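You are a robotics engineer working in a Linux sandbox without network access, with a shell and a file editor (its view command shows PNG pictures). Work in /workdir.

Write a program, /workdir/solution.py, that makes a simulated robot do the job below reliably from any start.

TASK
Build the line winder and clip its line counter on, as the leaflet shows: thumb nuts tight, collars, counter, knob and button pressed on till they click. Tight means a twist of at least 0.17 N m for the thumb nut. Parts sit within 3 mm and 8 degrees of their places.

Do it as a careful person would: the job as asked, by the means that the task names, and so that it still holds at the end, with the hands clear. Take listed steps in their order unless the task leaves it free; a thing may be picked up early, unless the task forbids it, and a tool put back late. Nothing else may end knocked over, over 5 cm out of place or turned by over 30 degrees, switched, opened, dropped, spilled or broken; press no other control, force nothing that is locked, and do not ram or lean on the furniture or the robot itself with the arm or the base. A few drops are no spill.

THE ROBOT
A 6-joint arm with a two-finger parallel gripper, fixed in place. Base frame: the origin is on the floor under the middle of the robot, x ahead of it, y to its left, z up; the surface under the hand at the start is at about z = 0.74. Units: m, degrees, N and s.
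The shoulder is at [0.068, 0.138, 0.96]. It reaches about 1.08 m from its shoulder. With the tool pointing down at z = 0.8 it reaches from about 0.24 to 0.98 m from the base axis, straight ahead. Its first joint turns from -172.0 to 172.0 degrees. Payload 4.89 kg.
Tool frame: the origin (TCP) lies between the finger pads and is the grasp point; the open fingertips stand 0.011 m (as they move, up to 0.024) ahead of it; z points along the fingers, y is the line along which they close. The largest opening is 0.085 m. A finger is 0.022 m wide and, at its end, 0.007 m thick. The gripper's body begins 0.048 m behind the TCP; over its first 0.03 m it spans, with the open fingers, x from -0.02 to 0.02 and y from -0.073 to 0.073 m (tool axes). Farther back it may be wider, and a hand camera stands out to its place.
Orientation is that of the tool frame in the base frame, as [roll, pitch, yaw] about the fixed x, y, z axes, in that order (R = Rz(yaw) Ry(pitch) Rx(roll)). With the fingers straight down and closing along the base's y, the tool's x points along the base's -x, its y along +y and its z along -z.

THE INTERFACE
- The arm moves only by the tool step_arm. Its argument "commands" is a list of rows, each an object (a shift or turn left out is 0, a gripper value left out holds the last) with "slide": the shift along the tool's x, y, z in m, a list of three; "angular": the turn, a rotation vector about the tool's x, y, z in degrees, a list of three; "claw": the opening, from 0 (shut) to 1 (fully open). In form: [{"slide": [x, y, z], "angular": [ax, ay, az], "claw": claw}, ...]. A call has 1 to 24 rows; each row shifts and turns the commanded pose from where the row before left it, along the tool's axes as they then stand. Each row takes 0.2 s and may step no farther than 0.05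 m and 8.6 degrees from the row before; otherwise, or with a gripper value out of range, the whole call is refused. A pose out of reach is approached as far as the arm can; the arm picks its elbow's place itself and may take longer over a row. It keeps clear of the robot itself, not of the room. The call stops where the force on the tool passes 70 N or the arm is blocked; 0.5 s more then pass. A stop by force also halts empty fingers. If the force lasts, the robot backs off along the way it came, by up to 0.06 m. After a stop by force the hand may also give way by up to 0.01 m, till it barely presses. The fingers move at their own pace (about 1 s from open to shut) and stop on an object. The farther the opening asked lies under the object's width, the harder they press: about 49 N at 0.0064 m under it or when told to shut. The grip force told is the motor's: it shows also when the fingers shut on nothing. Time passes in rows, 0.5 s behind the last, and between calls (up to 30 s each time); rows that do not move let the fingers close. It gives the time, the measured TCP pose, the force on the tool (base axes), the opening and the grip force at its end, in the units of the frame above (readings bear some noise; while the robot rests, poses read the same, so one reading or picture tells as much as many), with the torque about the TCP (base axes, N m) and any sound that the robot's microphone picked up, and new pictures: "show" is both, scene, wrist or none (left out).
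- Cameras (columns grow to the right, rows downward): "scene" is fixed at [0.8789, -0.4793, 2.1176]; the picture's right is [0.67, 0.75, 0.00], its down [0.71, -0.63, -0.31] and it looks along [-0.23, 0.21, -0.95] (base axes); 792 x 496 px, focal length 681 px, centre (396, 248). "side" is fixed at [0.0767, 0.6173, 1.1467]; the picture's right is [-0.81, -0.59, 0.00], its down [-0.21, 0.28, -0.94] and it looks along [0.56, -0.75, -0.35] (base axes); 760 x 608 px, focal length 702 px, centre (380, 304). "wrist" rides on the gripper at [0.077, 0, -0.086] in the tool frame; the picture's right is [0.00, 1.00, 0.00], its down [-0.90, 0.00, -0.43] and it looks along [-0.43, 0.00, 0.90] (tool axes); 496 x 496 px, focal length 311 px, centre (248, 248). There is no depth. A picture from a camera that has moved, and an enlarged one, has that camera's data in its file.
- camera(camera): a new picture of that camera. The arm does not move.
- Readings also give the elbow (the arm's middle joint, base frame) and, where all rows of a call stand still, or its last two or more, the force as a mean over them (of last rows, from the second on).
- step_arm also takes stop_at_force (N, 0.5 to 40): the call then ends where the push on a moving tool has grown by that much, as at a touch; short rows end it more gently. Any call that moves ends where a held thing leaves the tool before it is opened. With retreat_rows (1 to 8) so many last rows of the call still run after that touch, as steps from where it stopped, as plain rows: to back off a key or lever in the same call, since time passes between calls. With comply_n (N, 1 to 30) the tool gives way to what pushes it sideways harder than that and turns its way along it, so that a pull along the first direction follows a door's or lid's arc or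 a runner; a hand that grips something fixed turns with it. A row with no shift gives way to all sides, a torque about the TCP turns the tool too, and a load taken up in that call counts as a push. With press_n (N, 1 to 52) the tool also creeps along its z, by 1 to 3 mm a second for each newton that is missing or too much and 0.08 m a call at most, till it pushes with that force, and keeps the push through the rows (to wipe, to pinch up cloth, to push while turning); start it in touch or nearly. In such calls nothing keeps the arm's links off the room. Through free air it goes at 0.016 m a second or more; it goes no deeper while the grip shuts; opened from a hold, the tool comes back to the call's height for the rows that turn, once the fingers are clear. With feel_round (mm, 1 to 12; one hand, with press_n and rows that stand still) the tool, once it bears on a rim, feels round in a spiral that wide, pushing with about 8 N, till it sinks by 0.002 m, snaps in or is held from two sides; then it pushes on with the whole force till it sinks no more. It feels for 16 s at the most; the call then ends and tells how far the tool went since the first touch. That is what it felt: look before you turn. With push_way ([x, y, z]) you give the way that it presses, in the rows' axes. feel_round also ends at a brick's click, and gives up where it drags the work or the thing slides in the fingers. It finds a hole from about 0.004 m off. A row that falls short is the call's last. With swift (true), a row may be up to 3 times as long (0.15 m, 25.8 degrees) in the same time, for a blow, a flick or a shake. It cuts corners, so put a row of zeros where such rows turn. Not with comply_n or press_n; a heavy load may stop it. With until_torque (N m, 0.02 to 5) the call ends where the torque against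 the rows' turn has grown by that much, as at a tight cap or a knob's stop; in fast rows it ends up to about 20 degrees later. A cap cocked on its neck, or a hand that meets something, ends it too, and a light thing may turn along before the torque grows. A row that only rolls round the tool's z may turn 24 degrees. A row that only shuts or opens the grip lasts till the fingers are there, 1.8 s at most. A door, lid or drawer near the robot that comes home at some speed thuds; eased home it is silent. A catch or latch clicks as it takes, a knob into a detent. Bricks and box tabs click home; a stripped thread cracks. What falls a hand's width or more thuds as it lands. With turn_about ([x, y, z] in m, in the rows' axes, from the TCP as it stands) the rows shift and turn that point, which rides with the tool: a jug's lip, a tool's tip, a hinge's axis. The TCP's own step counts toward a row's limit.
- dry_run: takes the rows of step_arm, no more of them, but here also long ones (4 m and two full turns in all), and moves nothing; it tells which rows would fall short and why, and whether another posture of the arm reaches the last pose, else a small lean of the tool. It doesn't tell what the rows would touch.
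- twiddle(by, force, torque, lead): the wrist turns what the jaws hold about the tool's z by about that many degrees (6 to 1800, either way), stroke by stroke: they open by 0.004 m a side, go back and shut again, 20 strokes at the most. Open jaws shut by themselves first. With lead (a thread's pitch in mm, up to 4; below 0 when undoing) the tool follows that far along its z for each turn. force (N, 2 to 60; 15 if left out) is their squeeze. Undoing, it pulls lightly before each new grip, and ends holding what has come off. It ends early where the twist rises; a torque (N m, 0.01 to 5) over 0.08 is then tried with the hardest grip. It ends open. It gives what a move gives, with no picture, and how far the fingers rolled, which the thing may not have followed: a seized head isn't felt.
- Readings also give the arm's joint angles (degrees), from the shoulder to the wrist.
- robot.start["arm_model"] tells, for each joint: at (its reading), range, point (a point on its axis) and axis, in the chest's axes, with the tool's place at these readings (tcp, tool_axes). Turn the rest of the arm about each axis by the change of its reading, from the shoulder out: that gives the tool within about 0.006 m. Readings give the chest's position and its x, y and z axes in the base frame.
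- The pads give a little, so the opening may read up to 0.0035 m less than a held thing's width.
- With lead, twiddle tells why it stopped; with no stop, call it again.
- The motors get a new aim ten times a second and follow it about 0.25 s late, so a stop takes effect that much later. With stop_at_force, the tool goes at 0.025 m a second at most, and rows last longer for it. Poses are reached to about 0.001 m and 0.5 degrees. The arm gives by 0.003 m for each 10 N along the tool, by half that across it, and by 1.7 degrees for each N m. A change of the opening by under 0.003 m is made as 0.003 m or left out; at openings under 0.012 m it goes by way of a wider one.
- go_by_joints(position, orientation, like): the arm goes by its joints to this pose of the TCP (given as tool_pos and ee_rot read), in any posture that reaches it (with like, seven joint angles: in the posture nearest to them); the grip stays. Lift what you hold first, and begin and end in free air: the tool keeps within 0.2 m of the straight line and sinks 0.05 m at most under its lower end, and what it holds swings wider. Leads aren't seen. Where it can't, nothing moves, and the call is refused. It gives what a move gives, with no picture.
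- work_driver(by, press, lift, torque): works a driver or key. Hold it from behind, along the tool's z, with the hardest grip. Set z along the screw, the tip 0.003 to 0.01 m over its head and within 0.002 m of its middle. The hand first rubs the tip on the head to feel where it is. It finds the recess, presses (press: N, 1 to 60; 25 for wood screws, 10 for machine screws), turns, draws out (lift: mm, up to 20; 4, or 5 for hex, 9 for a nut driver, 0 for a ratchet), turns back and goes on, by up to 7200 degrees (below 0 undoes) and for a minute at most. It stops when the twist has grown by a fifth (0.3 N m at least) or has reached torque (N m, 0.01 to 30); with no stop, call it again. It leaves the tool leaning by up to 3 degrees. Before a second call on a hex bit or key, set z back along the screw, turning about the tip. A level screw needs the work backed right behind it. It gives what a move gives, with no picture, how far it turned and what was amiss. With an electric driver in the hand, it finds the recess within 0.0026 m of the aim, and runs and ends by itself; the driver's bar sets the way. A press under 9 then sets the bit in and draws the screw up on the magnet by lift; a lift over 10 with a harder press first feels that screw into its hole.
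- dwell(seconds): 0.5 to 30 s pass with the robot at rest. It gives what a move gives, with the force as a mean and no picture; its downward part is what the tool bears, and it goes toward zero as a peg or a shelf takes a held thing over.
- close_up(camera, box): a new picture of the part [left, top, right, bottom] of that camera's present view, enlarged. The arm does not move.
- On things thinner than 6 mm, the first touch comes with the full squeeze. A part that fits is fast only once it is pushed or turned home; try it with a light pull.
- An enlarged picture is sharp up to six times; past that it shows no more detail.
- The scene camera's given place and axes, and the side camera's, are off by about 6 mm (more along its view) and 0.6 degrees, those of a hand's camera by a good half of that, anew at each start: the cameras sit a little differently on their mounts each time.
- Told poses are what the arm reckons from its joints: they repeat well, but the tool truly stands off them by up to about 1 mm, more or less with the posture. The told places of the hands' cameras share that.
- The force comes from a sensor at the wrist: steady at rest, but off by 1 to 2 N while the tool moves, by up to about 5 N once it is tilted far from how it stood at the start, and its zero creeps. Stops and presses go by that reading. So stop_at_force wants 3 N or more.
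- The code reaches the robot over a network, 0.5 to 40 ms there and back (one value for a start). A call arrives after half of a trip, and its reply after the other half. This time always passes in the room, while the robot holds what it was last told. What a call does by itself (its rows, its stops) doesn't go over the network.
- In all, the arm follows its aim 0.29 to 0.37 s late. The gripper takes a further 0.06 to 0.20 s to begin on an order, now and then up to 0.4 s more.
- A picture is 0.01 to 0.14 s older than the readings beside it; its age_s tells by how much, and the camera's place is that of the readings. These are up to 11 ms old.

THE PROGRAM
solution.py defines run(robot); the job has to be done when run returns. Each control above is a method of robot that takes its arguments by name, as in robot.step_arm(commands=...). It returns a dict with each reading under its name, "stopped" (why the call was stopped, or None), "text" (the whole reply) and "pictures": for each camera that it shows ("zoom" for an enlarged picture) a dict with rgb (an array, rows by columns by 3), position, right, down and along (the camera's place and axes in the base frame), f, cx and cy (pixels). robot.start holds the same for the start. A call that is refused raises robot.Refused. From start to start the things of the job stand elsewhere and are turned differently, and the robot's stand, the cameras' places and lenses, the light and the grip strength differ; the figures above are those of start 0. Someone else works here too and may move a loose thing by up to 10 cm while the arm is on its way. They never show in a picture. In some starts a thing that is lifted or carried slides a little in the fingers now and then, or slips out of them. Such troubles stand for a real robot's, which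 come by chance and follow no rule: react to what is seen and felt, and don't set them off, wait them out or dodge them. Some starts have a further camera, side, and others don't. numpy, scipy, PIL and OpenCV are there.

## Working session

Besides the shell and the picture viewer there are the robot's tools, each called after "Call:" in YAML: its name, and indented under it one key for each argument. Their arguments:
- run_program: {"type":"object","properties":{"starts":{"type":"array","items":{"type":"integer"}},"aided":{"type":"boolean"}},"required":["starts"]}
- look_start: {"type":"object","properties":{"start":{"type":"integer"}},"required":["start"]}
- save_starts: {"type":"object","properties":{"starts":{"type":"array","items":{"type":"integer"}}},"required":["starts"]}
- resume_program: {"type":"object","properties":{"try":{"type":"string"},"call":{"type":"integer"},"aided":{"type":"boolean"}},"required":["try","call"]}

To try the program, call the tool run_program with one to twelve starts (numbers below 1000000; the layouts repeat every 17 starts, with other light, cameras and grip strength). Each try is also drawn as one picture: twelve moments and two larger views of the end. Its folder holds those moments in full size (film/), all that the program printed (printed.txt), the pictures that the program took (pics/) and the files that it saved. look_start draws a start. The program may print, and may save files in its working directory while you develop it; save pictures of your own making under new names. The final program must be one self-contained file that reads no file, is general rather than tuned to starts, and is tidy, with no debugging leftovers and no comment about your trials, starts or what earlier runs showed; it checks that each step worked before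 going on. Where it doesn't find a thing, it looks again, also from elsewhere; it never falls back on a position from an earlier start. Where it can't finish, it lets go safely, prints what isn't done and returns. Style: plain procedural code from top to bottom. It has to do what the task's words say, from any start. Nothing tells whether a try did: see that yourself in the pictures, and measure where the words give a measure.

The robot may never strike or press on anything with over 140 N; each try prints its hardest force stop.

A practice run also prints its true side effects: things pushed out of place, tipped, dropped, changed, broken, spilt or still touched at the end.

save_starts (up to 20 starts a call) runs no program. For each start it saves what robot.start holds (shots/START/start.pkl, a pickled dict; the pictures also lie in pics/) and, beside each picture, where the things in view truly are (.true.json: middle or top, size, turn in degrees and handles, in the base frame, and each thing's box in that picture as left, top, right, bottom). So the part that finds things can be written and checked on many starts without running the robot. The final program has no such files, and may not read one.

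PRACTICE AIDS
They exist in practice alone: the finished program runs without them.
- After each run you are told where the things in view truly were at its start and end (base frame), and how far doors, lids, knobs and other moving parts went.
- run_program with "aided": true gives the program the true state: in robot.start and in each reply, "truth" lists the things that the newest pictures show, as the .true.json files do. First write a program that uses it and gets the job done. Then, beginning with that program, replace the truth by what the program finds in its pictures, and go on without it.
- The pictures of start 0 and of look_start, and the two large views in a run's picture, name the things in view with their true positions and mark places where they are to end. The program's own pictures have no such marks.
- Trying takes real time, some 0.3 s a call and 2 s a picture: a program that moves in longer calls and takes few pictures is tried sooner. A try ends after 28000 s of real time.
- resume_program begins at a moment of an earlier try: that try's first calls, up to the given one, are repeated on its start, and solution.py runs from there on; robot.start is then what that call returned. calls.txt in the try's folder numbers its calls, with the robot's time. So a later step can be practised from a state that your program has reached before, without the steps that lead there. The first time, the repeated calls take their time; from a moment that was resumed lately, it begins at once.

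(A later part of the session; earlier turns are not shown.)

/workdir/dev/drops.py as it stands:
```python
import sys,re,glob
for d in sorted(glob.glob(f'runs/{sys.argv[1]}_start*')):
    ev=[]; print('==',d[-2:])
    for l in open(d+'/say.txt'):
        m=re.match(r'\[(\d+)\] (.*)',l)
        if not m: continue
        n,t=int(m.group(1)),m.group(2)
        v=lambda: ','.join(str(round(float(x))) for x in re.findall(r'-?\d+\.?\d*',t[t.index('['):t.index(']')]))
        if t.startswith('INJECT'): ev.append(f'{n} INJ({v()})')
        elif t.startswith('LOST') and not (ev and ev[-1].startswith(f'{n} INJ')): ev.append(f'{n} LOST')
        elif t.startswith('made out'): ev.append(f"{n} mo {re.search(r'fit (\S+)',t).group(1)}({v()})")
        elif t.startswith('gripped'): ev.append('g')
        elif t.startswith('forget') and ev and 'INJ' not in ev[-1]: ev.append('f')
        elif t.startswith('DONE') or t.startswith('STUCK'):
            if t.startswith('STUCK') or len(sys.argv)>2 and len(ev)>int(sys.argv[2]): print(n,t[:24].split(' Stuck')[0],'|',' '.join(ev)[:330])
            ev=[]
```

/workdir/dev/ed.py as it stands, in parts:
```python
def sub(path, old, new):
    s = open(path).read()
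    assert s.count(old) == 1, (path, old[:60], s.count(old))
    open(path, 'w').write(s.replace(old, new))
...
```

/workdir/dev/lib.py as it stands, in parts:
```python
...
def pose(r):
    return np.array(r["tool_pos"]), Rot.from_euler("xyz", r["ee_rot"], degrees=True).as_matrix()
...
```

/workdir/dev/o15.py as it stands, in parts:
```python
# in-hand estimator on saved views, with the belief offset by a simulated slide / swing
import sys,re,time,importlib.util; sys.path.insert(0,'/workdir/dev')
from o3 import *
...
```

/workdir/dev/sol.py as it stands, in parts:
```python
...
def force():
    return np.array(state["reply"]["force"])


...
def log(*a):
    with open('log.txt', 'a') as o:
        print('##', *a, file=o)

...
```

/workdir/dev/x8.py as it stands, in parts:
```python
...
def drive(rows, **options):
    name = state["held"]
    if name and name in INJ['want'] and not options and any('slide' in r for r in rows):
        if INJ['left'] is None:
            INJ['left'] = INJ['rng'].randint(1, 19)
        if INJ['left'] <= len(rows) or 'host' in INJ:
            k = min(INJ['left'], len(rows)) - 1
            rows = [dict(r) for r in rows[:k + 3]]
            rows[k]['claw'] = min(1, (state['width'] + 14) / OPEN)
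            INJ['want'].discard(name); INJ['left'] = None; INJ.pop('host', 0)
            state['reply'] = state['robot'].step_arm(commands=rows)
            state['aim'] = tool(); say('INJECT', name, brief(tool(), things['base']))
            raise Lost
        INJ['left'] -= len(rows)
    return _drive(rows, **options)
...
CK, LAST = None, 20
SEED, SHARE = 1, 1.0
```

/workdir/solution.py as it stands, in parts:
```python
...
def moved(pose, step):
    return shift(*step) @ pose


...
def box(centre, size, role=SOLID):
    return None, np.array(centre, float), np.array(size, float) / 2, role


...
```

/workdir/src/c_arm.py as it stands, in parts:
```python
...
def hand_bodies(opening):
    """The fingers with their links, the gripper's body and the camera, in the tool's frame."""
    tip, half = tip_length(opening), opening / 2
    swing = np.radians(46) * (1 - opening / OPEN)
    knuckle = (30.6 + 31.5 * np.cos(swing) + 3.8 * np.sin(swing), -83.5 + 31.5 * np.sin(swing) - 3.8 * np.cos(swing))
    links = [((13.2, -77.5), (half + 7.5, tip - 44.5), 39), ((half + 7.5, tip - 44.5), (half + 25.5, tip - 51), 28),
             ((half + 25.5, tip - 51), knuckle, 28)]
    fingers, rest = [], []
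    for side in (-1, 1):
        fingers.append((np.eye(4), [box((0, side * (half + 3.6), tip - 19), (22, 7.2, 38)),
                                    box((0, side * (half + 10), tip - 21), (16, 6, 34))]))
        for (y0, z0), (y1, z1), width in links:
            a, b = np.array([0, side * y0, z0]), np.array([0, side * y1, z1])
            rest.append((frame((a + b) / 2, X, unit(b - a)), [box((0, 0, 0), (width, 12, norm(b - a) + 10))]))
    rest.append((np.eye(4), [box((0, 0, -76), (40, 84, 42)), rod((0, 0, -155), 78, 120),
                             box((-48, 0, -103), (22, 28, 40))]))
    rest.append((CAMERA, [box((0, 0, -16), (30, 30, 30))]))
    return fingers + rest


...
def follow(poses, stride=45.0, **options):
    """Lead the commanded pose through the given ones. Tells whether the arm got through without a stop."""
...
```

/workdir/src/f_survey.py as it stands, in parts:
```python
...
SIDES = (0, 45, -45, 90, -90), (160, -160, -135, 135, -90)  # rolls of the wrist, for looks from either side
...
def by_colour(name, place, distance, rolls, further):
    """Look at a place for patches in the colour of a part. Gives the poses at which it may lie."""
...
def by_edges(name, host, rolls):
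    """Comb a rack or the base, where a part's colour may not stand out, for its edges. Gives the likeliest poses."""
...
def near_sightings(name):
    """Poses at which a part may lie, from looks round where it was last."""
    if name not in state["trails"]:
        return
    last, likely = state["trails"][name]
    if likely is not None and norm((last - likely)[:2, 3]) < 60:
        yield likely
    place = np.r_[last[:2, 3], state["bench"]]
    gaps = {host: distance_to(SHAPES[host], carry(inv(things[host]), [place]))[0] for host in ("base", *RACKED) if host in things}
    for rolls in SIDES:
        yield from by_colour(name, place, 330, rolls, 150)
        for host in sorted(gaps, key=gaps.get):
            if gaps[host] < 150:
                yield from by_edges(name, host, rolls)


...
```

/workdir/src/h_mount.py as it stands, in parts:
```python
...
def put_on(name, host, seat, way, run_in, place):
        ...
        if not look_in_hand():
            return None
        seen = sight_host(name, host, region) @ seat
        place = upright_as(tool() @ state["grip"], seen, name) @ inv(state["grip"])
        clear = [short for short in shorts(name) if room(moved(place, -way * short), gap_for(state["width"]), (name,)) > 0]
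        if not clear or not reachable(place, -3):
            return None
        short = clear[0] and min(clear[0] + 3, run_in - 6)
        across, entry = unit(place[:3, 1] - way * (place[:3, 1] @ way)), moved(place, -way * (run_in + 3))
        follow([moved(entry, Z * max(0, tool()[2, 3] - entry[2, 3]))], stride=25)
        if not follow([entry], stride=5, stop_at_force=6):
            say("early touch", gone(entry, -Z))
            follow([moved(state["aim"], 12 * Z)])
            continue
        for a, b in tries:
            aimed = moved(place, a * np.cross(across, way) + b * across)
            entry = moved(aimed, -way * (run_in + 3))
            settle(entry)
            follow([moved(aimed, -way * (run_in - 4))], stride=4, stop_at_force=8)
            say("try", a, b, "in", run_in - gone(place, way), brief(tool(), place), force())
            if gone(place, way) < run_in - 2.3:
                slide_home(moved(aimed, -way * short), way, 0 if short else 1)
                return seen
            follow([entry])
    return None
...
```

```bash
cd /workdir && python3 -c "
import cv2,numpy as np
d='runs/022_start82/'
ims=[cv2.resize(cv2.imread(d+f),(600,600),interpolation=cv2.INTER_CUBIC) for f in ('side_z.png','wrist_z.png')]
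a=cv2.imread(d+'wrist_z2.png'); ims.append(cv2.resize(a[170:370,150:350],(600,600),interpolation=cv2.INTER_CUBIC))
cv2.imwrite('m0.png',((np.hstack(ims)/255)**.7*255).astype('uint8'))"
```

```text
(no output)
```

View /workdir/m0.png

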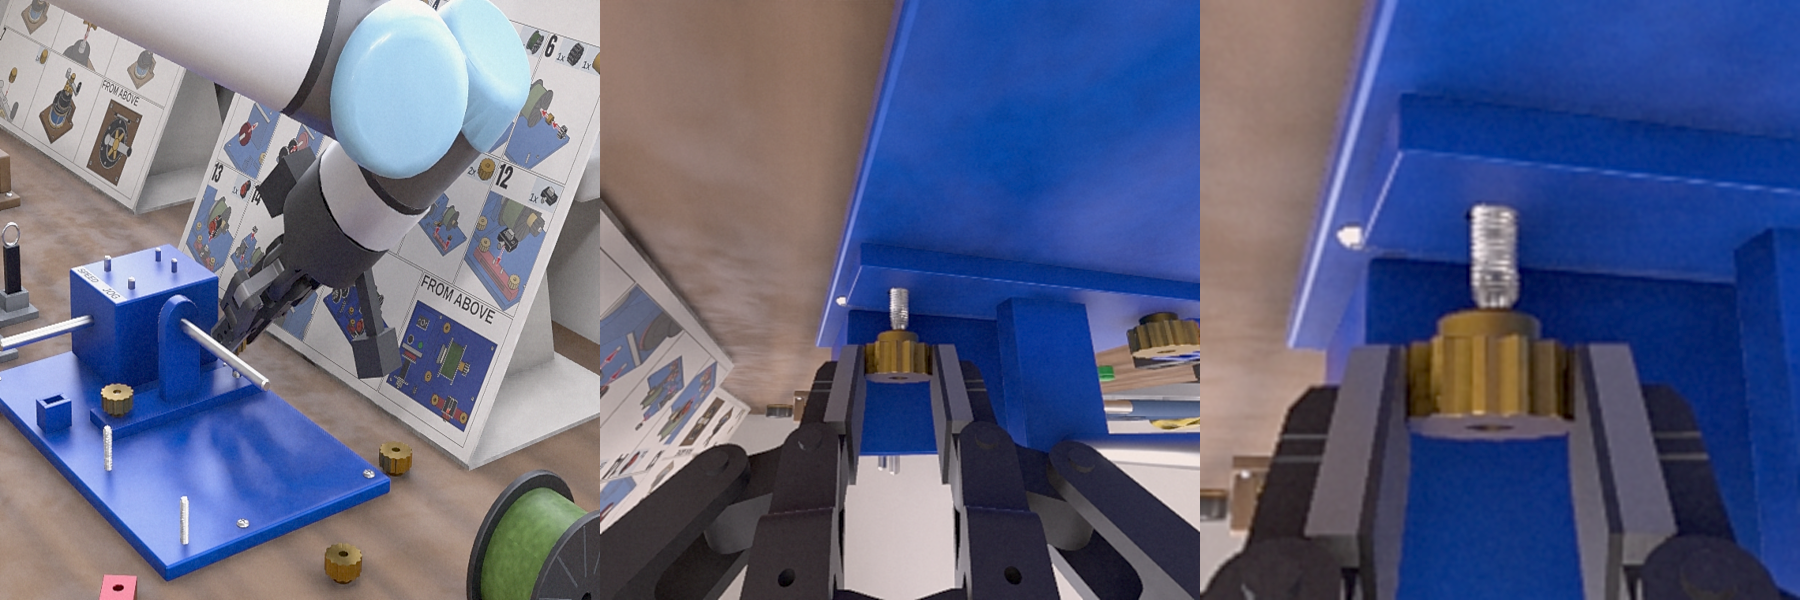

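```bash
cd /workdir && python3 - <<'E'
import sys; sys.path.insert(0,'/workdir/dev')
from ed import *
sub('src/c_arm.py',"box((-48, 0, -103), (22, 28, 40))]))","box((-48, 0, -103), (22, 28, 40)), box((55, 0, -101), (40, 22, 16))]))")
H='src/h_mount.py'
sub(H,"moved(place, -way * (run_in + 3))\n        follow([moved(entry","moved(place, -way * (run_in + 5))\n        follow([moved(entry")
sub(H,"entry = moved(aimed, -way * (run_in + 3))","entry = moved(aimed, -way * (run_in + 5))")
F='src/f_survey.py'
sub(F,'''        yield from by_colour(name, place, 330, rolls, 150)
        for host in sorted(gaps, key=gaps.get):
            if gaps[host] < 150:
                yield from by_edges(name, host, rolls)
''','''        yield from by_colour(name, place, 330, rolls, 150)
    for rolls, host in itertools.product(SIDES, sorted(gaps, key=gaps.get)):
        if gaps[host] < 150:
            yield from by_edges(name, host, rolls)
''')
sub('dev/x8.py','randint(1, 19)','randint(1, 30)')
sub('dev/x8.py','SEED, SHARE = 1, 1.0','SEED, SHARE = 2, 1.0')
E
dev/build.sh dev/x8.py; python3 -m pyflakes solution.py 2>/dev/null | head
```

```text
2012 solution.py
```

Call:
run_program:
  starts: [86,87,88,89,90,91]
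  aided: true

```text
start 86: the program ran to its end; ended at 2742 s after 1573 calls; force stops 0; side effects: none; picture: runs/023_start86/film.png
truly, at the start (base frame, m): axle upright middle [0.43, 0.597, 0.777], turned 136.0 degrees; brake hub middle [0.955, 0.112, 0.768], turned 45.0 degrees; felt washer middle [0.989, 0.078, 0.764], turned 45.0 degrees; braid spool middle [0.885, 0.147, 0.79], turned 45.0 degrees; brass spacer middle [0.904, 0.066, 0.756], turned 45.0 degrees; drive disc middle [0.368, 0.418, 0.769], turned -45.0 degrees; empty take-up spool middle [0.324, 0.505, 0.773], turned -45.0 degrees; counter rail middle [0.654, -0.014, 0.752], turned 180.0 degrees; counter shoe middle [0.711, 0.069, 0.751], turned 118.0 degrees; line guide middle [0.41, 0.526, 0.779], turned -45.0 degrees; tool block middle [0.421, 0.24, 0.747], turned -126.0 degrees; axle collar middle [0.94, 0.031, 0.759], turned 45.0 degrees; shaft collar middle [0.405, 0.455, 0.757], turned -45.0 degrees; clip-on line counter middle [0.613, 0.16, 0.758], turned 89.0 degrees; thumb nut middle [0.48, 0.159, 0.747], turned -68.0 degrees; thumb nut middle [0.6, 0.066, 0.747], turned -32.0 degrees
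truly, at the end (base frame, m): axle upright middle [0.636, 0.342, 0.787], turned -168.0 degrees; brake hub middle [0.609, 0.37, 0.807], turned 45.0 degrees; felt washer middle [0.616, 0.362, 0.807], turned 45.0 degrees; braid spool middle [0.638, 0.341, 0.807], turned 45.0 degrees; brass spacer middle [0.663, 0.315, 0.808], turned 45.0 degrees; drive disc middle [0.191, -0.032, 0.051], turned 122.0 degrees; empty take-up spool middle [0.495, 0.389, 0.787], turned -45.0 degrees; counter rail middle [0.608, 0.241, 0.762], turned 135.0 degrees; counter shoe middle [0.603, 0.235, 0.775], turned -45.0 degrees; line guide middle [0.513, 0.327, 0.783], turned -45.0 degrees; tool block middle [0.57, 0.464, 0.819], turned 135.0 degrees; axle collar middle [0.676, 0.303, 0.808], turned -135.0 degrees; shaft collar middle [0.469, 0.363, 0.788], turned -45.0 degrees; clip-on line counter middle [0.609, 0.241, 0.804], turned -45.0 degrees; thumb nut middle [0.641, 0.417, 0.765], turned -129.0 degrees; thumb nut middle [0.646, 0.203, 0.771], turned -26.0 degrees
STUCK the drive disc was not found
mounted 19

start 87: the program ran to its end; ended at 2026 s after 1148 calls; force stops 0; side effects: none; picture: runs/023_start87/film.png
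truly, at the start (base frame, m): axle upright middle [0.505, 0.613, 0.777], turned 125.0 degrees; brake hub middle [0.919, 0.077, 0.768], turned 45.0 degrees; felt washer middle [0.953, 0.043, 0.764], turned 45.0 degrees; braid spool middle [0.85, 0.112, 0.79], turned 45.0 degrees; brass spacer middle [0.869, 0.031, 0.756], turned 45.0 degrees; drive disc middle [0.333, 0.383, 0.769], turned -45.0 degrees; empty take-up spool middle [0.288, 0.47, 0.773], turned -45.0 degrees; counter rail middle [0.596, -0.085, 0.752], turned 47.0 degrees; counter shoe middle [0.559, 0.117, 0.751], turned 26.0 degrees; line guide middle [0.375, 0.491, 0.779], turned -45.0 degrees; tool block middle [0.394, 0.272, 0.747], turned 145.0 degrees; axle collar middle [0.904, -0.005, 0.759], turned 45.0 degrees; shaft collar middle [0.37, 0.419, 0.757], turned -45.0 degrees; clip-on line counter middle [0.733, 0.219, 0.758], turned -89.0 degrees; thumb nut middle [0.679, 0.15, 0.747], turned 126.0 degrees; thumb nut middle [0.282, 0.268, 0.747], turned 86.0 degrees
truly, at the end (base frame, m): axle upright middle [0.541, 0.48, 0.777], turned 132.0 degrees; brake hub middle [0.919, 0.077, 0.768], turned 45.0 degrees; felt washer middle [0.953, 0.043, 0.764], turned 45.0 degrees; braid spool middle [0.85, 0.112, 0.79], turned 45.0 degrees; brass spacer middle [0.869, 0.031, 0.756], turned 45.0 degrees; drive disc middle [0.481, 0.375, 0.787], turned -45.0 degrees; empty take-up spool middle [0.458, 0.352, 0.787], turned -45.0 degrees; counter rail middle [0.573, 0.205, 0.762], turned -45.0 degrees; counter shoe middle [0.568, 0.199, 0.775], turned -45.0 degrees; line guide middle [0.478, 0.291, 0.783], turned -45.0 degrees; tool block middle [0.535, 0.43, 0.819], turned -45.0 degrees; axle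 collar middle [0.904, -0.005, 0.759], turned 45.0 degrees; shaft collar middle [0.433, 0.328, 0.788], turned 135.0 degrees; clip-on line counter middle [0.574, 0.205, 0.804], turned -45.0 degrees; thumb nut middle [0.535, 0.243, 0.771], turned 78.0 degrees; thumb nut middle [0.282, 0.268, 0.747], turned 86.0 degrees
STUCK the axle upright was not found
STUCK the speed knob was not found
mounted 11

start 88: the program ran to its end; ended at 4158 s after 2755 calls; force stops 0; side effects: none; picture: runs/023_start88/film.png
truly, at the start (base frame, m): axle upright middle [0.363, 0.6, 0.777], turned 138.0 degrees; brake hub middle [0.884, 0.112, 0.768], turned 45.0 degrees; felt washer middle [0.918, 0.078, 0.764], turned 45.0 degrees; braid spool middle [0.815, 0.147, 0.79], turned 45.0 degrees; brass spacer middle [0.834, 0.066, 0.756], turned 45.0 degrees; drive disc middle [0.298, 0.418, 0.769], turned -45.0 degrees; empty take-up spool middle [0.253, 0.505, 0.773], turned -45.0 degrees; counter rail middle [0.539, 0.075, 0.752], turned -10.0 degrees; counter shoe middle [0.867, 0.358, 0.751], turned -58.0 degrees; line guide middle [0.339, 0.526, 0.779], turned -45.0 degrees; tool block middle [0.493, 0.549, 0.747], turned 78.0 degrees; axle collar middle [0.869, 0.03, 0.759], turned 45.0 degrees; shaft collar middle [0.334, 0.455, 0.757], turned -45.0 degrees; clip-on line counter middle [0.751, 0.051, 0.758], turned -174.0 degrees; thumb nut middle [0.237, 0.252, 0.747], turned -170.0 degrees; thumb nut middle [0.341, 0.298, 0.747], turned 89.0 degrees
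truly, at the end (base frame, m): axle upright middle [0.6, 0.312, 0.78], turned 120.0 degrees; brake hub middle [0.585, 0.338, 0.807], turned 126.0 degrees; felt washer middle [0.59, 0.33, 0.805], turned 41.0 degrees; braid spool middle [0.605, 0.303, 0.799], turned 47.0 degrees; brass spacer middle [0.656, 0.309, 0.759], turned 80.0 degrees; drive disc middle [0.445, 0.41, 0.787], turned -45.0 degrees; empty take-up spool middle [0.423, 0.387, 0.787], turned -45.0 degrees; counter rail middle [0.538, 0.24, 0.762], turned 135.0 degrees; counter shoe middle [0.533, 0.235, 0.775], turned -45.0 degrees; line guide middle [0.442, 0.327, 0.783], turned 135.0 degrees; tool block middle [0.5, 0.465, 0.819], turned -45.0 degrees; axle collar middle [0.604, -0.089, 0.754], turned -120.0 degrees; shaft collar middle [0.398, 0.363, 0.788], turned -45.0 degrees; clip-on line counter middle [0.539, 0.241, 0.804], turned -44.0 degrees; thumb nut middle [0.47, 0.372, 0.757], turned -161.0 degrees; thumb nut middle [0.547, 0.438, 0.757], turned 100.0 degrees
STUCK the thumb nut 1 can't be gripped where it lies
STUCK the thumb nut 2 can't be gripped where it lies
STUCK the braid spool would not go on
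STUCK the brass spacer was not found
STUCK the axle collar was not found
STUCK the thumb nut 4 was not found
STUCK the jog button can't be gripped where it lies
mounted 13

start 89: the program ran to its end; ended at 2642 s after 1628 calls; force stops 0; side effects: none; picture: runs/023_start89/film.png
truly, at the start (base frame, m): axle upright middle [0.442, 0.67, 0.777], turned 135.0 degrees; brake hub middle [0.955, 0.182, 0.768], turned 45.0 degrees; felt washer middle [0.989, 0.148, 0.764], turned 45.0 degrees; braid spool middle [0.885, 0.218, 0.79], turned 45.0 degrees; brass spacer middle [0.904, 0.136, 0.756], turned 45.0 degrees; drive disc middle [0.368, 0.489, 0.769], turned -45.0 degrees; empty take-up spool middle [0.324, 0.576, 0.773], turned -45.0 degrees; counter rail middle [0.756, 0.107, 0.752], turned -132.0 degrees; counter shoe middle [0.494, 0.216, 0.751], turned 163.0 degrees; line guide middle [0.41, 0.597, 0.779], turned -45.0 degrees; tool block middle [0.409, 0.4, 0.747], turned 101.0 degrees; axle collar middle [0.94, 0.101, 0.759], turned 45.0 degrees; shaft collar middle [0.405, 0.525, 0.757], turned -45.0 degrees; clip-on line counter middle [0.823, 0.053, 0.758], turned -163.0 degrees; thumb nut middle [0.789, 0.26, 0.747], turned 161.0 degrees; thumb nut middle [0.733, 0.225, 0.747], turned 136.0 degrees
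truly, at the end (base frame, m): axle upright middle [0.638, 0.413, 0.787], turned -145.0 degrees; brake hub middle [1.128, 0.389, 0.762], turned -148.0 degrees; felt washer middle [0.615, 0.435, 0.808], turned -135.0 degrees; braid spool middle [0.638, 0.413, 0.807], turned 45.0 degrees; brass spacer middle [0.664, 0.386, 0.808], turned 45.0 degrees; drive disc middle [0.516, 0.481, 0.788], turned -45.0 degrees; empty take-up spool middle [0.493, 0.458, 0.787], turned -45.0 degrees; counter rail middle [0.609, 0.311, 0.762], turned -45.0 degrees; counter shoe middle [0.604, 0.305, 0.775], turned -45.0 degrees; line guide middle [0.41, 0.596, 0.779], turned -45.0 degrees; tool block middle [0.57, 0.535, 0.819], turned -45.0 degrees; axle collar middle [0.677, 0.373, 0.808], turned -135.0 degrees; shaft collar middle [0.469, 0.434, 0.788], turned -45.0 degrees; clip-on line counter middle [0.61, 0.311, 0.804], turned -45.0 degrees; thumb nut middle [0.641, 0.488, 0.765], turned 66.0 degrees; thumb nut middle [0.571, 0.349, 0.771], turned -58.0 degrees
STUCK the brake hub was not found
STUCK the line guide can't be gripped where it lies
STUCK the jog button would not go on
mounted 17

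start 90: the program ran to its end; ended at 2120 s after 1288 calls; force stops 0; side effects: none; picture: runs/023_start90/film.png
truly, at the start (base frame, m): axle upright middle [0.403, 0.621, 0.777], turned 135.0 degrees; brake hub middle [0.919, 0.147, 0.768], turned 45.0 degrees; felt washer middle [0.953, 0.113, 0.764], turned 45.0 degrees; braid spool middle [0.85, 0.183, 0.79], turned 45.0 degrees; brass spacer middle [0.869, 0.101, 0.756], turned 45.0 degrees; drive disc middle [0.333, 0.453, 0.769], turned -45.0 degrees; empty take-up spool middle [0.288, 0.54, 0.773], turned -45.0 degrees; counter rail middle [0.507, 0.028, 0.752], turned 40.0 degrees; counter shoe middle [0.923, 0.296, 0.751], turned 21.0 degrees; line guide middle [0.375, 0.562, 0.779], turned -45.0 degrees; tool block middle [0.51, 0.725, 0.747], turned 112.0 degrees; axle collar middle [0.904, 0.066, 0.759], turned 45.0 degrees; shaft collar middle [0.37, 0.49, 0.757], turned -45.0 degrees; clip-on line counter middle [0.842, 0.038, 0.758], turned 11.0 degrees; thumb nut middle [0.775, 0.301, 0.747], turned 143.0 degrees; thumb nut middle [0.467, 0.296, 0.747], turned -154.0 degrees
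truly, at the end (base frame, m): axle upright middle [0.601, 0.377, 0.787], turned -4.0 degrees; brake hub middle [0.574, 0.404, 0.807], turned -135.0 degrees; felt washer middle [0.581, 0.397, 0.807], turned 45.0 degrees; braid spool middle [0.603, 0.375, 0.807], turned 45.0 degrees; brass spacer middle [0.629, 0.349, 0.807], turned 45.0 degrees; drive disc middle [0.481, 0.446, 0.788], turned -45.0 degrees; empty take-up spool middle [0.458, 0.423, 0.788], turned -45.0 degrees; counter rail middle [0.573, 0.275, 0.762], turned -45.0 degrees; counter shoe middle [0.568, 0.27, 0.775], turned -45.0 degrees; line guide middle [0.478, 0.362, 0.783], turned -45.0 degrees; tool block middle [0.535, 0.5, 0.819], turned -45.0 degrees; axle collar middle [0.641, 0.337, 0.808], turned 45.0 degrees; shaft collar middle [0.433, 0.398, 0.788], turned 135.0 degrees; clip-on line counter middle [0.574, 0.275, 0.804], turned -44.0 degrees; thumb nut middle [0.61, 0.238, 0.771], turned -52.0 degrees; thumb nut middle [0.526, 0.373, 0.765], turned -160.0 degrees
STUCK the thumb nut 3 can't be gripped where it lies
mounted 19

start 91: the program ran to its end; ended at 2477 s after 1449 calls; force stops 0; side effects: none; picture: runs/023_start91/film.png
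truly, at the start (base frame, m): axle upright middle [0.538, 0.77, 0.777], turned 130.0 degrees; brake hub middle [0.99, 0.218, 0.768], turned 45.0 degrees; felt washer middle [1.024, 0.184, 0.764], turned 45.0 degrees; braid spool middle [0.921, 0.253, 0.79], turned 45.0 degrees; brass spacer middle [0.94, 0.172, 0.756], turned 45.0 degrees; drive disc middle [0.404, 0.524, 0.769], turned -45.0 degrees; empty take-up spool middle [0.359, 0.611, 0.773], turned -45.0 degrees; counter rail middle [0.624, 0.102, 0.752], turned -31.0 degrees; counter shoe middle [1.009, 0.393, 0.751], turned 74.0 degrees; line guide middle [0.445, 0.632, 0.779], turned -45.0 degrees; tool block middle [0.459, 0.298, 0.747], turned -88.0 degrees; axle collar middle [0.975, 0.137, 0.759], turned 45.0 degrees; shaft collar middle [0.44, 0.561, 0.757], turned -45.0 degrees; clip-on line counter middle [0.749, 0.132, 0.758], turned -10.0 degrees; thumb nut middle [0.861, 0.334, 0.747], turned 138.0 degrees; thumb nut middle [0.715, 0.255, 0.747], turned -21.0 degrees
truly, at the end (base frame, m): axle upright middle [0.672, 0.447, 0.787], turned -165.0 degrees; brake hub middle [0.645, 0.475, 0.807], turned 45.0 degrees; felt washer middle [0.652, 0.468, 0.807], turned -135.0 degrees; braid spool middle [0.674, 0.446, 0.807], turned 45.0 degrees; brass spacer middle [0.699, 0.42, 0.808], turned 45.0 degrees; drive disc middle [0.552, 0.516, 0.787], turned -45.0 degrees; empty take-up spool middle [0.529, 0.494, 0.787], turned -45.0 degrees; counter rail middle [0.643, 0.347, 0.762], turned -45.0 degrees; counter shoe middle [0.638, 0.342, 0.775], turned -45.0 degrees; line guide middle [0.548, 0.433, 0.783], turned -45.0 degrees; tool block middle [0.606, 0.571, 0.819], turned 135.0 degrees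; axle collar middle [0.711, 0.408, 0.808], turned -135.0 degrees; shaft collar middle [0.504, 0.469, 0.788], turned 135.0 degrees; clip-on line counter middle [0.644, 0.348, 0.805], turned -45.0 degrees; thumb nut middle [0.606, 0.384, 0.771], turned -135.0 degrees; thumb nut middle [0.676, 0.523, 0.765], turned -130.0 degrees
STUCK the arm was stopped on its way: stopped in row 9: the held thing left the tool; the commanded pose is now the measured one
mounted 19
```

```bash
cd /workdir && ls runs | tail -8 && python3 dev/drops.py 023 7
```

```text
021_start85
022_start82
023_start86
023_start87
023_start88
023_start89
023_start90
023_start91
== 86
169 DONE axle upright 425.3  | 66 mo 0.26(33,326,70) 86 mo 0.82(55,349,-2) g 95 INJ(52,90,165) 104 mo 0.27(-101,41,77) 108 mo 0.23(138,-76,72) 114 mo 0.31(-139,258,72) 118 mo 0.21(-7,219,65) 125 mo 0.27(-10,93,107) 130 mo 0.13(-54,-55,64) 136 mo 0.42(-148,262,100) 140 mo 0.25(-101,200,79) 147 mo 0.97(47,225,18) g
415 DONE thumb nut 2 971.4 c | g 272 INJ(86,12,119) 285 mo 0.38(8,69,23) 289 mo 0.28(85,-136,14) 300 mo 0.25(-90,135,15) 308 mo 0.79(91,-288,9) g f 326 mo 0.68(-262,-53,-1) 333 mo 0.77(-261,-52,-1) g
628 DONE felt washer 1292.0  | g 472 INJ(-77,-212,83) 484 mo 0.94(-61,-233,4) g 494 LOST f 508 mo 0.86(-6,-127,14) g 518 LOST f 525 mo 0.23(5,-121,23) 533 mo 0.91(25,-112,14) g f 553 mo 0.99(-260,-59,4) g
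729 DONE brass spacer 1425.7 | g 672 INJ(13,-412,62) 679 mo 0.96(14,-414,14) g 687 LOST f 697 mo 1.02(1,-387,14) g
800 DONE axle collar 1517.7  | g 738 INJ(30,-377,63) 749 mo 0.78(24,-494,10) g 757 LOST f 764 mo 0.67(25,-507,6) 774 mo 0.75(25,-507,5) g
881 STUCK drive disc | g 810 INJ(-128,158,66) 817 mo 0.30(-136,217,34) 827 mo 0.33(-137,214,28) 831 mo 0.39(-26,268,21) 841 mo 0.39(-26,268,22) 845 mo 0.33(-39,231,24)
1004 DONE shaft collar 1815.1 | g 937 INJ(-80,185,104) 944 mo 0.68(-69,205,20) 954 mo 0.67(-119,215,10) 958 mo 0.45(-28,245,39) 964 mo 0.27(57,41,44) 968 mo 0.20(-85,131,16) 974 mo 0.25(-53,300,22) 978 mo 0.82(-69,205,19) g
1091 DONE counter rail 1954.6 | 1017 mo 0.91(-218,-391,-2) g 1026 INJ(27,-231,63) 1036 mo 0.80(20,-251,15) g f 1056 mo 0.90(-263,-372,-3) g 1065 LOST f 1072 mo 0.88(-258,-373,-2) g
1496 DONE speed knob 2641.3 c | g 1417 INJ(-56,206,63) 1427 mo 0.91(-38,161,9) g f 1445 mo 0.91(-274,-209,9) g f 1462 mo 0.86(-270,-204,-1) g
== 87
191 STUCK axle upright | g 64 INJ(55,152,160) 87 mo 0.30(17,63,119) 91 mo 0.30(-103,117,95) 97 mo 0.36(-141,259,75) 101 mo 0.29(-146,280,81) 111 mo 0.21(-100,-135,77) 115 mo 0.32(115,158,83) 125 mo 0.31(-123,225,89) 129 mo 0.33(-139,273,69) 150 mo 0.27(104,197,1) 170 mo 0.33(73,180,73)
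405 DONE shaft collar 811.7  | g 313 INJ(-107,143,105) 323 mo 0.72(-24,179,7) 331 mo 0.69(-24,179,7) 337 mo 0.63(-23,179,7) 341 mo 0.40(49,57,42) 347 mo 0.69(-120,215,12) 355 mo 0.46(-82,47,39) 359 mo 0.50(105,127,42) 366 mo 0.63(-55,301,10) 370 mo 0.45(-9,276,18) g
565 DONE thumb nut 3 1081.2  | g 470 INJ(-60,-35,77) 482 mo 0.78(-26,-30,24) g f 500 mo 0.41(-263,-250,10) 507 mo 0.80(-264,-239,0) g
811 DONE tool block 1483.2 c | g 742 INJ(0,10,88) 752 mo 1.05(19,-11,24) g f 772 mo 0.93(-209,-201,12) g f 789 mo 0.99(-203,-208,0) g
908 DONE line guide 1633.7 c | g 819 INJ(-120,82,130) 829 mo 0.94(-137,85,6) g f 847 mo 0.94(-219,-191,7) g 857 LOST f 870 mo 0.94(-186,35,4) g f 887 mo 0.85(-199,-211,-1) g
1051 STUCK speed knob | 922 mo 0.40(-102,136,19) 932 mo 0.42(-12,266,20) 939 mo 0.17(85,-8,21) 957 mo 0.55(-75,-163,24) 962 mo 0.36(-74,-22,42) 972 mo 0.40(-24,-239,15) 980 mo 0.42(-21,-575,9) 984 mo 0.45(115,-618,11) 992 mo 0.44(-62,-121,47) 1007 mo 0.65(221,483,11) 1012 mo 0.41(68,544,23) 1028 mo 0.40(-22,-572,13) 1037 mo 0.41(-26,-560,21) 1047 mo 0.
1135 DONE jog button 2004.9 c | g 1060 INJ(-28,187,103) 1070 mo 0.99(-32,211,13) g f 1089 mo 0.97(-209,-201,9) g f 1107 mo 0.93(-205,-207,0) g
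== 88
120 STUCK thumb nut 1 | g 110 INJ(-37,22,85) 120 mo 0.72(-28,61,25)
139 STUCK thumb nut 2 | g 129 INJ(77,2,99) 139 mo 0.77(73,56,15)
601 STUCK braid spool | g 230 INJ(41,-200,79) 240 mo 0.90(49,-250,45) g f 268 mo 0.86(20,-41,61) g f 312 mo 0.45(21,-66,60) 319 mo 0.87(21,-66,58) g f 364 mo 0.45(19,-68,60) 371 mo 0.83(19,-67,59) g f 416 mo 0.44(17,-67,61) 423 mo 0.87(18,-67,58) g f 466 mo 0.85(19,-67,58) 473 mo 0.82(19,-67,58) 479 mo 0.21(-61,79,77) 485 mo 0.80(19,-67,58) 491 mo 0.85
939 STUCK brass spacer | g 612 INJ(156,-345,65) 622 mo 0.92(99,-309,15) g f 680 mo 1.00(109,-72,9) g f 699 mo 0.96(-262,-355,10) g f 730 mo 1.01(-260,-360,10) g 752 LOST f 762 mo 0.99(-42,-224,9) g f 794 mo 1.01(-262,-361,10) g f 849 mo 0.41(53,-108,24) 856 mo 0.41(52,-108,30) 863 mo 0.52(-91,138,19) 867 mo 0.35(19,-139,20) 874 mo 0.42(52,-114,19) 878 m
1915 STUCK axle collar | 961 mo 0.54(-19,-565,17) 971 mo 0.60(7,-465,16) 975 mo 0.86(14,-463,19) g 983 INJ(32,-224,64) 997 mo 0.76(-42,-284,7) f 1010 mo 0.75(-42,-284,7) 1018 mo 0.77(-42,-284,7) 1026 mo 0.74(-42,-284,7) 1032 mo 0.51(-7,-464,19) 1036 mo 0.41(12,-410,12) 1042 mo 0.21(8,-129,23) 1048 mo 0.49(78,-412,19) 1052 mo 0.42(13,-411,12) 1058 mo 0.4
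2009 DONE drive disc 2881.7 c | g f 1943 mo 0.97(-116,215,28) g f 1967 mo 0.95(-117,215,28) g 1975 INJ(-146,105,68) 1985 mo 0.95(-134,150,22) g
2350 STUCK thumb nut 4 | g 2260 INJ(-72,-134,76) 2273 mo 0.26(-87,135,10) 2277 mo 0.43(-79,50,28) 2285 mo 0.46(50,-119,10) 2296 mo 0.47(59,-119,14) 2317 mo 0.38(72,545,20) 2326 mo 0.52(52,-122,16) 2341 mo 0.38(148,-642,11)
2684 DONE speed knob 4007.1 c | g 2571 INJ(29,121,122) 2582 mo 0.32(-10,-136,21) 2592 mo 0.44(-12,266,19) 2600 mo 0.36(-21,159,34) 2604 mo 0.43(35,-108,21) 2612 mo 0.58(-12,242,6) 2621 mo 0.95(37,100,82) g f 2639 mo 0.98(-192,-255,10) g f 2656 mo 0.87(-207,-251,-1) g
2746 STUCK jog button | g 2693 INJ(28,81,120) 2705 mo 0.28(-9,-132,18) 2709 mo 0.43(29,-139,27) 2716 mo 0.39(-14,240,13) 2723 mo 0.54(78,62,10) 2728 mo 0.28(-29,-108,20) 2735 mo 0.63(-15,262,31) 2739 mo 0.42(-17,267,33) 2746 mo 0.84(34,7,15)
== 89
221 DONE thumb nut 1 378.8 c | g 99 INJ(-171,21,55) 111 mo 0.75(-212,54,13) g f 130 mo 0.78(-272,236,10) g f 147 mo 0.70(-254,244,-1) 154 mo 0.72(-254,244,-2) g
462 STUCK brake hub | g 326 INJ(58,-408,122) 333 mo 0.33(87,-415,20) 345 mo 0.34(121,-603,18) 352 mo 0.57(48,-303,28) 358 mo 0.42(111,-325,36) f 397 mo 0.58(49,-303,28) 403 mo 0.40(111,-326,38) 440 mo 0.52(36,525,21) 446 mo 0.39(36,530,31)
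956 DONE thumb nut 3 1567.7  | g 827 INJ(-79,-197,59) 834 mo 0.08(-46,-232,0) 841 mo 0.71(-74,-256,12) 848 mo 0.77(-74,-255,12) g f 866 mo 0.76(-268,-303,11) g
1089 DONE thumb nut 4 1814.9  | g 970 INJ(-73,-133,77) 981 mo 0.32(63,53,27) 993 mo 0.42(-80,39,21) 997 mo 0.37(86,-135,19) 1004 mo 0.84(-80,-292,11) g f 1023 mo 0.69(-264,-207,-1) 1030 mo 0.67(-265,-207,-1) 1038 mo 0.72(-265,-207,-1) g
1208 DONE line counter 2037.8 | g f 1149 mo 0.73(-256,-218,-2) g 1156 INJ(-253,-215,72) 1163 mo 0.71(-255,-220,-2) 1170 mo 0.76(-255,-219,-3) 1177 mo 0.80(-255,-219,-2) g
1354 STUCK line guide | g 1262 INJ(-13,262,81) 1285 mo 0.40(-100,287,45) 1289 mo 0.40(-143,271,13) 1300 mo 0.64(-55,288,8) 1304 mo 0.35(6,272,18) 1314 mo 0.52(94,100,19) 1335 mo 0.56(45,10,10)
1459 DONE speed knob 2442.3 c | 1368 mo 0.91(107,142,-1) g 1376 INJ(51,261,55) 1387 mo 0.81(17,253,14) g f 1406 mo 0.91(-269,-197,10) g f 1425 mo 0.88(-266,-201,-2) g
1619 STUCK jog button | g 1468 INJ(-215,92,55) 1475 mo 0.97(-215,92,0) g
== 90
375 DONE thumb nut 2 746.8 c | 191 mo 0.70(-35,-179,0) 198 mo 0.70(-34,-179,-1) 204 mo 0.70(-34,-178,-1) 210 mo 0.18(-50,117,35) 225 mo 0.72(-34,-178,0) 229 mo 0.36(-84,108,51) 241 mo 0.54(14,-407,32) g 249 INJ(103,-10,71) 259 mo 0.77(143,-12,14) g f 279 mo 0.82(-262,-349,11) g f 297 mo 0.70(-266,-355,1) 304 mo 0.75(-266,-355,0) g
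842 STUCK thumb nut 3 | g 822 INJ(-72,-27,76) 842 mo 0.78(-11,-60,24)
1194 DONE speed knob 1978.0 c | g 1110 INJ(-29,216,66) 1125 mo 0.94(-46,261,22) g f 1144 mo 0.92(-214,-199,10) g f 1162 mo 0.89(-206,-205,0) g
1279 DONE jog button 2104.6 c | g 1205 INJ(-27,146,132) 1215 mo 0.97(3,164,12) g f 1234 mo 0.97(-187,-217,8) g f 1251 mo 0.94(-192,-219,0) g
== 91
141 DONE axle upright 321.3  | g 62 INJ(87,103,160) 75 mo 0.28(-99,46,79) 79 mo 0.30(-61,134,68) 86 mo 0.34(-100,118,76) 93 mo 0.98(87,211,19) f 107 mo 0.95(78,197,19) f 122 mo 0.91(71,182,19) g
388 DONE thumb nut 2 851.1 c | g 247 INJ(-88,-196,55) 254 mo 0.49(-103,-207,14) 261 mo 0.91(-91,-207,10) g f 281 mo 0.66(-253,243,0) 288 mo 0.72(-252,241,0) 295 mo 0.73(-253,242,0) g
475 DONE brake hub 998.2 cpu | g 398 INJ(13,-396,125) 414 mo 0.56(-11,-443,26) 418 mo 0.88(48,-439,13) g f 440 mo 0.98(-258,241,5) g 447 LOST f 454 mo 0.96(-258,242,5) g
551 DONE felt washer 1132.9  | g 487 INJ(8,-438,90) 501 mo 0.49(-27,-566,21) 507 mo 0.90(78,-434,13) g f 529 mo 1.00(-259,241,4) g
675 DONE brass spacer 1307.7 | g 601 LOST f 608 mo 0.78(11,-413,7) g f 621 mo 0.76(11,-413,6) 628 mo 0.99(16,-380,15) g 636 INJ(23,-180,81) 646 mo 0.90(4,-209,9) g
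1122 DONE thumb nut 4 1992.1  | g 1018 INJ(-74,-133,78) 1029 mo 0.77(38,-169,14) g f 1046 mo 0.78(-258,-111,14) g f 1063 mo 0.79(-268,-105,12) g
1222 STUCK line counter | g 1172 INJ(-82,-156,108) 1182 mo 0.95(22,-269,23) g 1191 LOST f 1201 mo 0.79(-260,-362,23) g
```

```bash
cd /workdir && cat > dev/lg.sh <<'E'
#!/bin/bash
# lg.sh run lo hi : compact log
awk -v a=$2 -v b=$3 '/^\[[0-9]+\]/{n=substr($1,2)+0} n>=a && n<=b' /workdir/runs/$1/log.txt | sed 's/| joint angles.*chest axes[^|]*//; s/| ft_torque[^|]*//; s/| mean force[^|]*//; s/; the commanded pose.*//; s/tool_pos: //; s/ee_rot: //; s/grip_width/w/; s/grasp_force/gf/; s/step_arm {.commands.:/s{/' | awk '/^\[/{printf "%s%s",(NR>1?"\n":""),$0; next} /^##/{printf "\n%s",$0; next} {printf "%s",$0}' | cut -c1-${4:-230}; echo
E
chmod +x dev/lg.sh; dev/lg.sh 023_start91 1183 1222 | grep -v "close_up\|camera"
```

```text
[1183] s{ 1}    time: 2088.6 | [0.8151, 0.3583, 0.9271] | [-180.0, 9.3, -168.0] | force: [-0.2, -0.6, -1.6] | w: 0.0432 | gf: 0.1 
[1184] s{ 15}    time: 2092.3 | [0.847, 0.3126, 0.8249] | [-179.0, 0.0, 84.8] | force: [0.2, 0.1, -0.6] | w: 0.0432 | gf: 0.0 
## locate line counter fit 0.77 [-0.95  0.5  -0.19] [-0.    0.04 -0.59]
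[1186] s{ 2}    time: 2093.6 | [0.8462, 0.3134, 0.8048] | [-179.1, 0.0, 84.4] | force: [0.1, -0.8, -0.8] | w: 0.0432 | gf: 0.1 
[1187] s{ 6, 'stop_at_force': 7}    time: 2095.4 | [0.8454, 0.3137, 0.7792] | [-179.1, 0.0, 84.4] | force: [0.3, -0.1, -0.5] | w: 0.0432 | gf: 0.1 
[1188] s{ 1}    time: 2096.8 | [0.8453, 0.3138, 0.7794] | [-179.1, 0.0, 84.4] | force: [0.2, -0.2, 0.1] | w: 0.0372 | gf: 44.7 
## gripped line counter 37.2 35.6 [ 0.2 -0.2  0.1] 44.7
[1189] s{ 3}    time: 2098.1 | [0.8456, 0.3133, 0.8072] | [-179.1, 0.0, 84.4] | force: [-0.4, 0.1, -1.6] | w: 0.0372 | gf: 44.6 
[1190] s{ 24}    time: 2103.8 | [0.6998, 0.0928, 0.8082] | [-133.1, 8.6, 167.8] | force: [-0.5, -0.3, -1.1] | w: 0.0369 | gf: 44.5 
[1191] s{ 4}    time: 2105.3 | [0.6703, 0.0645, 0.8159] | [-126.0, -5.1, 177.2] | force: [-0.4, -0.9, -0.7] | w: 0.0 | gf: 28.8 | stopped in row 4: the held thing left the tool
## LOST line counter time: 2105.3 [0.6703, 0.0645, 0.8159] [-126.0, -5.1, 177.2] force: [-0.4, -0.9, -0.7] ft_torque: [-0.07, -0.02, -0.04] w: 0.0 gf: 28.8 joint angles: [11.0, 43.8, 0.
[1192] s{ 1}    time: 2106.7 | [0.6703, 0.0645, 0.8159] | [-126.0, -5.1, 177.2] | force: [-0.3, -0.8, -0.8] | w: 0.0439 | gf: 0.0 
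[1193] s{ 3}    time: 2108.0 | [0.6741, 0.096, 0.8398] | [-126.0, -5.1, 177.2] | force: [-0.4, -1.0, -1.1] | w: 0.0439 | gf: 0.0 
## forget line counter
[1194] s{ 1}    time: 2109.4 | [0.6741, 0.0959, 0.8397] | [-126.0, -5.1, 177.2] | force: [-0.3, -1.0, -1.2] | w: 0.0848 | gf: 0.1 
[1195] s{ 9}    time: 2111.9 | [0.7327, 0.0451, 0.9699] | [179.9, -10.3, 172.3] | force: [-0.2, -0.4, -0.9] | w: 0.0848 | gf: 0.1 
## identify line counter fit 0.64 [-261.59 -361.45   21.45] [-38.21 -82.88 -34.21]
[1198] s{ 4}    time: 2118.1 | [0.6495, -0.0349, 0.9269] | [-180.0, 9.6, 169.0] | force: [0.0, -0.2, -1.0] | w: 0.0848 | gf: 0.0 
[1200] s{ 4}    time: 2119.7 | [0.671, 0.0735, 0.9266] | [-179.8, 9.5, 169.0] | force: [-0.2, -0.4, -1.1] | w: 0.0848 | gf: 0.0 
## as sighted line counter fit 0.73 [-260.4  -361.59   22.52] [-36.87 -84.12 -36.36]
## made out line counter fit 0.79 [-260.4  -361.59   22.52] [-36.87 -84.12 -36.36]
[1202] s{ 1}    time: 2130.1 | [0.671, 0.0732, 0.9267] | [-179.9, 9.4, 169.0] | force: [0.1, -0.6, -1.3] | w: 0.0424 | gf: 0.1 
[1203] s{ 7}    time: 2132.2 | [0.6338, 0.018, 0.8061] | [-179.1, 44.8, 178.8] | force: [-0.1, 0.1, -1.0] | w: 0.0424 | gf: 0.1 
## locate line counter fit 0.80 [-1.23 -0.77 -0.28] [-0.   -0.12 -0.8 ]
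[1205] s{ 1}    time: 2133.2 | [0.6473, 0.0172, 0.7908] | [-179.4, 44.9, 177.7] | force: [-0.7, 0.3, -1.1] | w: 0.0424 | gf: 0.1 
[1206] s{ 5, 'stop_at_force': 7}    time: 2134.9 | [0.6649, 0.0165, 0.7732] | [-179.4, 44.9, 177.7] | force: [-0.1, 0.9, -1.0] | w: 0.0424 | gf: 0.0 
[1207] s{ 1}    time: 2136.1 | [0.6649, 0.0165, 0.7734] | [-179.4, 44.9, 177.7] | force: [-0.3, 0.8, -0.8] | w: 0.0369 | gf: 45.3 
## gripped line counter 36.9 35.6 [-0.3  0.8 -0.8] 45.3
[1208] s{ 3}    time: 2137.4 | [0.6652, 0.0163, 0.8013] | [-179.4, 44.9, 177.7] | force: [0.1, 0.3, -1.6] | w: 0.0369 | gf: 44.9 
[1209] s{ 24}    time: 2143.4 | [0.6378, 0.3087, 0.8443] | [-177.6, -40.5, -139.3] | force: [0.6, -1.2, -0.9] | w: 0.0369 | gf: 44.9 
[1210] s{ 2}    time: 2144.5 | [0.6295, 0.3326, 0.8445] | [-180.0, -45.1, -135.1] | force: [0.3, -0.9, -1.0] | w: 0.0369 | gf: 44.7 
## in hand line counter fit 0.90 [-0.18  0.15  0.47] [-0.15 -0.16  0.63]
## host line counter fit 0.90 [-0.39 -0.07  0.36] [ 0.    0.   -0.06]
[1213] s{ 2}    time: 2145.8 | [0.6501, 0.3529, 0.8443] | [179.9, -45.0, -134.6] | force: [-0.1, -1.0, -0.6] | w: 0.0369 | gf: 44.7 
[1214] s{ 3, 'stop_at_force': 6}    time: 2147.1 | [0.6501, 0.353, 0.8339] | [179.9, -45.0, -134.6] | force: [0.6, -1.4, -1.2] | w: 0.0369 | gf: 44.8 
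[1215] s{ 1}    time: 2147.9 | [0.6511, 0.3538, 0.8345] | [-179.5, -45.1, -134.6] | force: [0.4, -1.1, -0.7] | w: 0.0369 | gf: 44.8 
[1216] s{ 1}    time: 2148.8 | [0.6495, 0.3542, 0.8344] | [-179.6, -45.1, -134.6] | force: [0.3, -1.3, -0.6] | w: 0.0369 | gf: 44.7 
[1217] s{ 3, 'stop_at_force': 8}    time: 2150.0 | [0.6496, 0.3534, 0.8254] | [-179.6, -45.1, -134.6] | force: [0.3, -0.9, -1.0] | w: 0.0369 | gf: 44.8 
## try 0 0 in 4.03 [ 4.28  0.06 -3.6 ] [ 0.2  -0.08 -0.03] [ 0.3 -0.9 -1. ]
[1218] s{ 2, 'stop_at_force': 8}    time: 2151.1 | [0.65, 0.3536, 0.8217] | [-179.4, -45.2, -134.7] | force: [0.3, -0.5, 5.3] | w: 0.0369 | gf: 45.1 
##    slid 1.87 [ 0.3 -0.5  5.3]
[1219] s{ 1}    time: 2152.5 | [0.65, 0.3536, 0.8219] | [-179.5, -45.1, -134.7] | force: [0.5, -0.5, -0.5] | w: 0.0445 | gf: 0.0 
[1220] s{ 3}    time: 2153.8 | [0.6694, 0.3743, 0.8472] | [-179.5, -45.0, -134.7] | force: [0.1, -1.2, -0.8] | w: 0.0445 | gf: 0.0 
[1221] s{ 1}    time: 2155.7 | [0.6696, 0.3744, 0.8479] | [-179.5, -45.0, -134.7] | force: [1.5, 0.8, 2.2] | w: 0.0 | gf: 34.6 
[1222] s{ 14}    time: 2158.0 | [0.6575, 0.3609, 0.8579] | [165.0, -12.0, -82.6] | force: [0.0, -0.3, -1.2] | w: 0.0 | gf: 36.1 | stopped in row 9: the held thing left the tool
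## STUCK line counter Stuck('the arm was stopped on its way: stopped in row 9: the held thing left the tool
```

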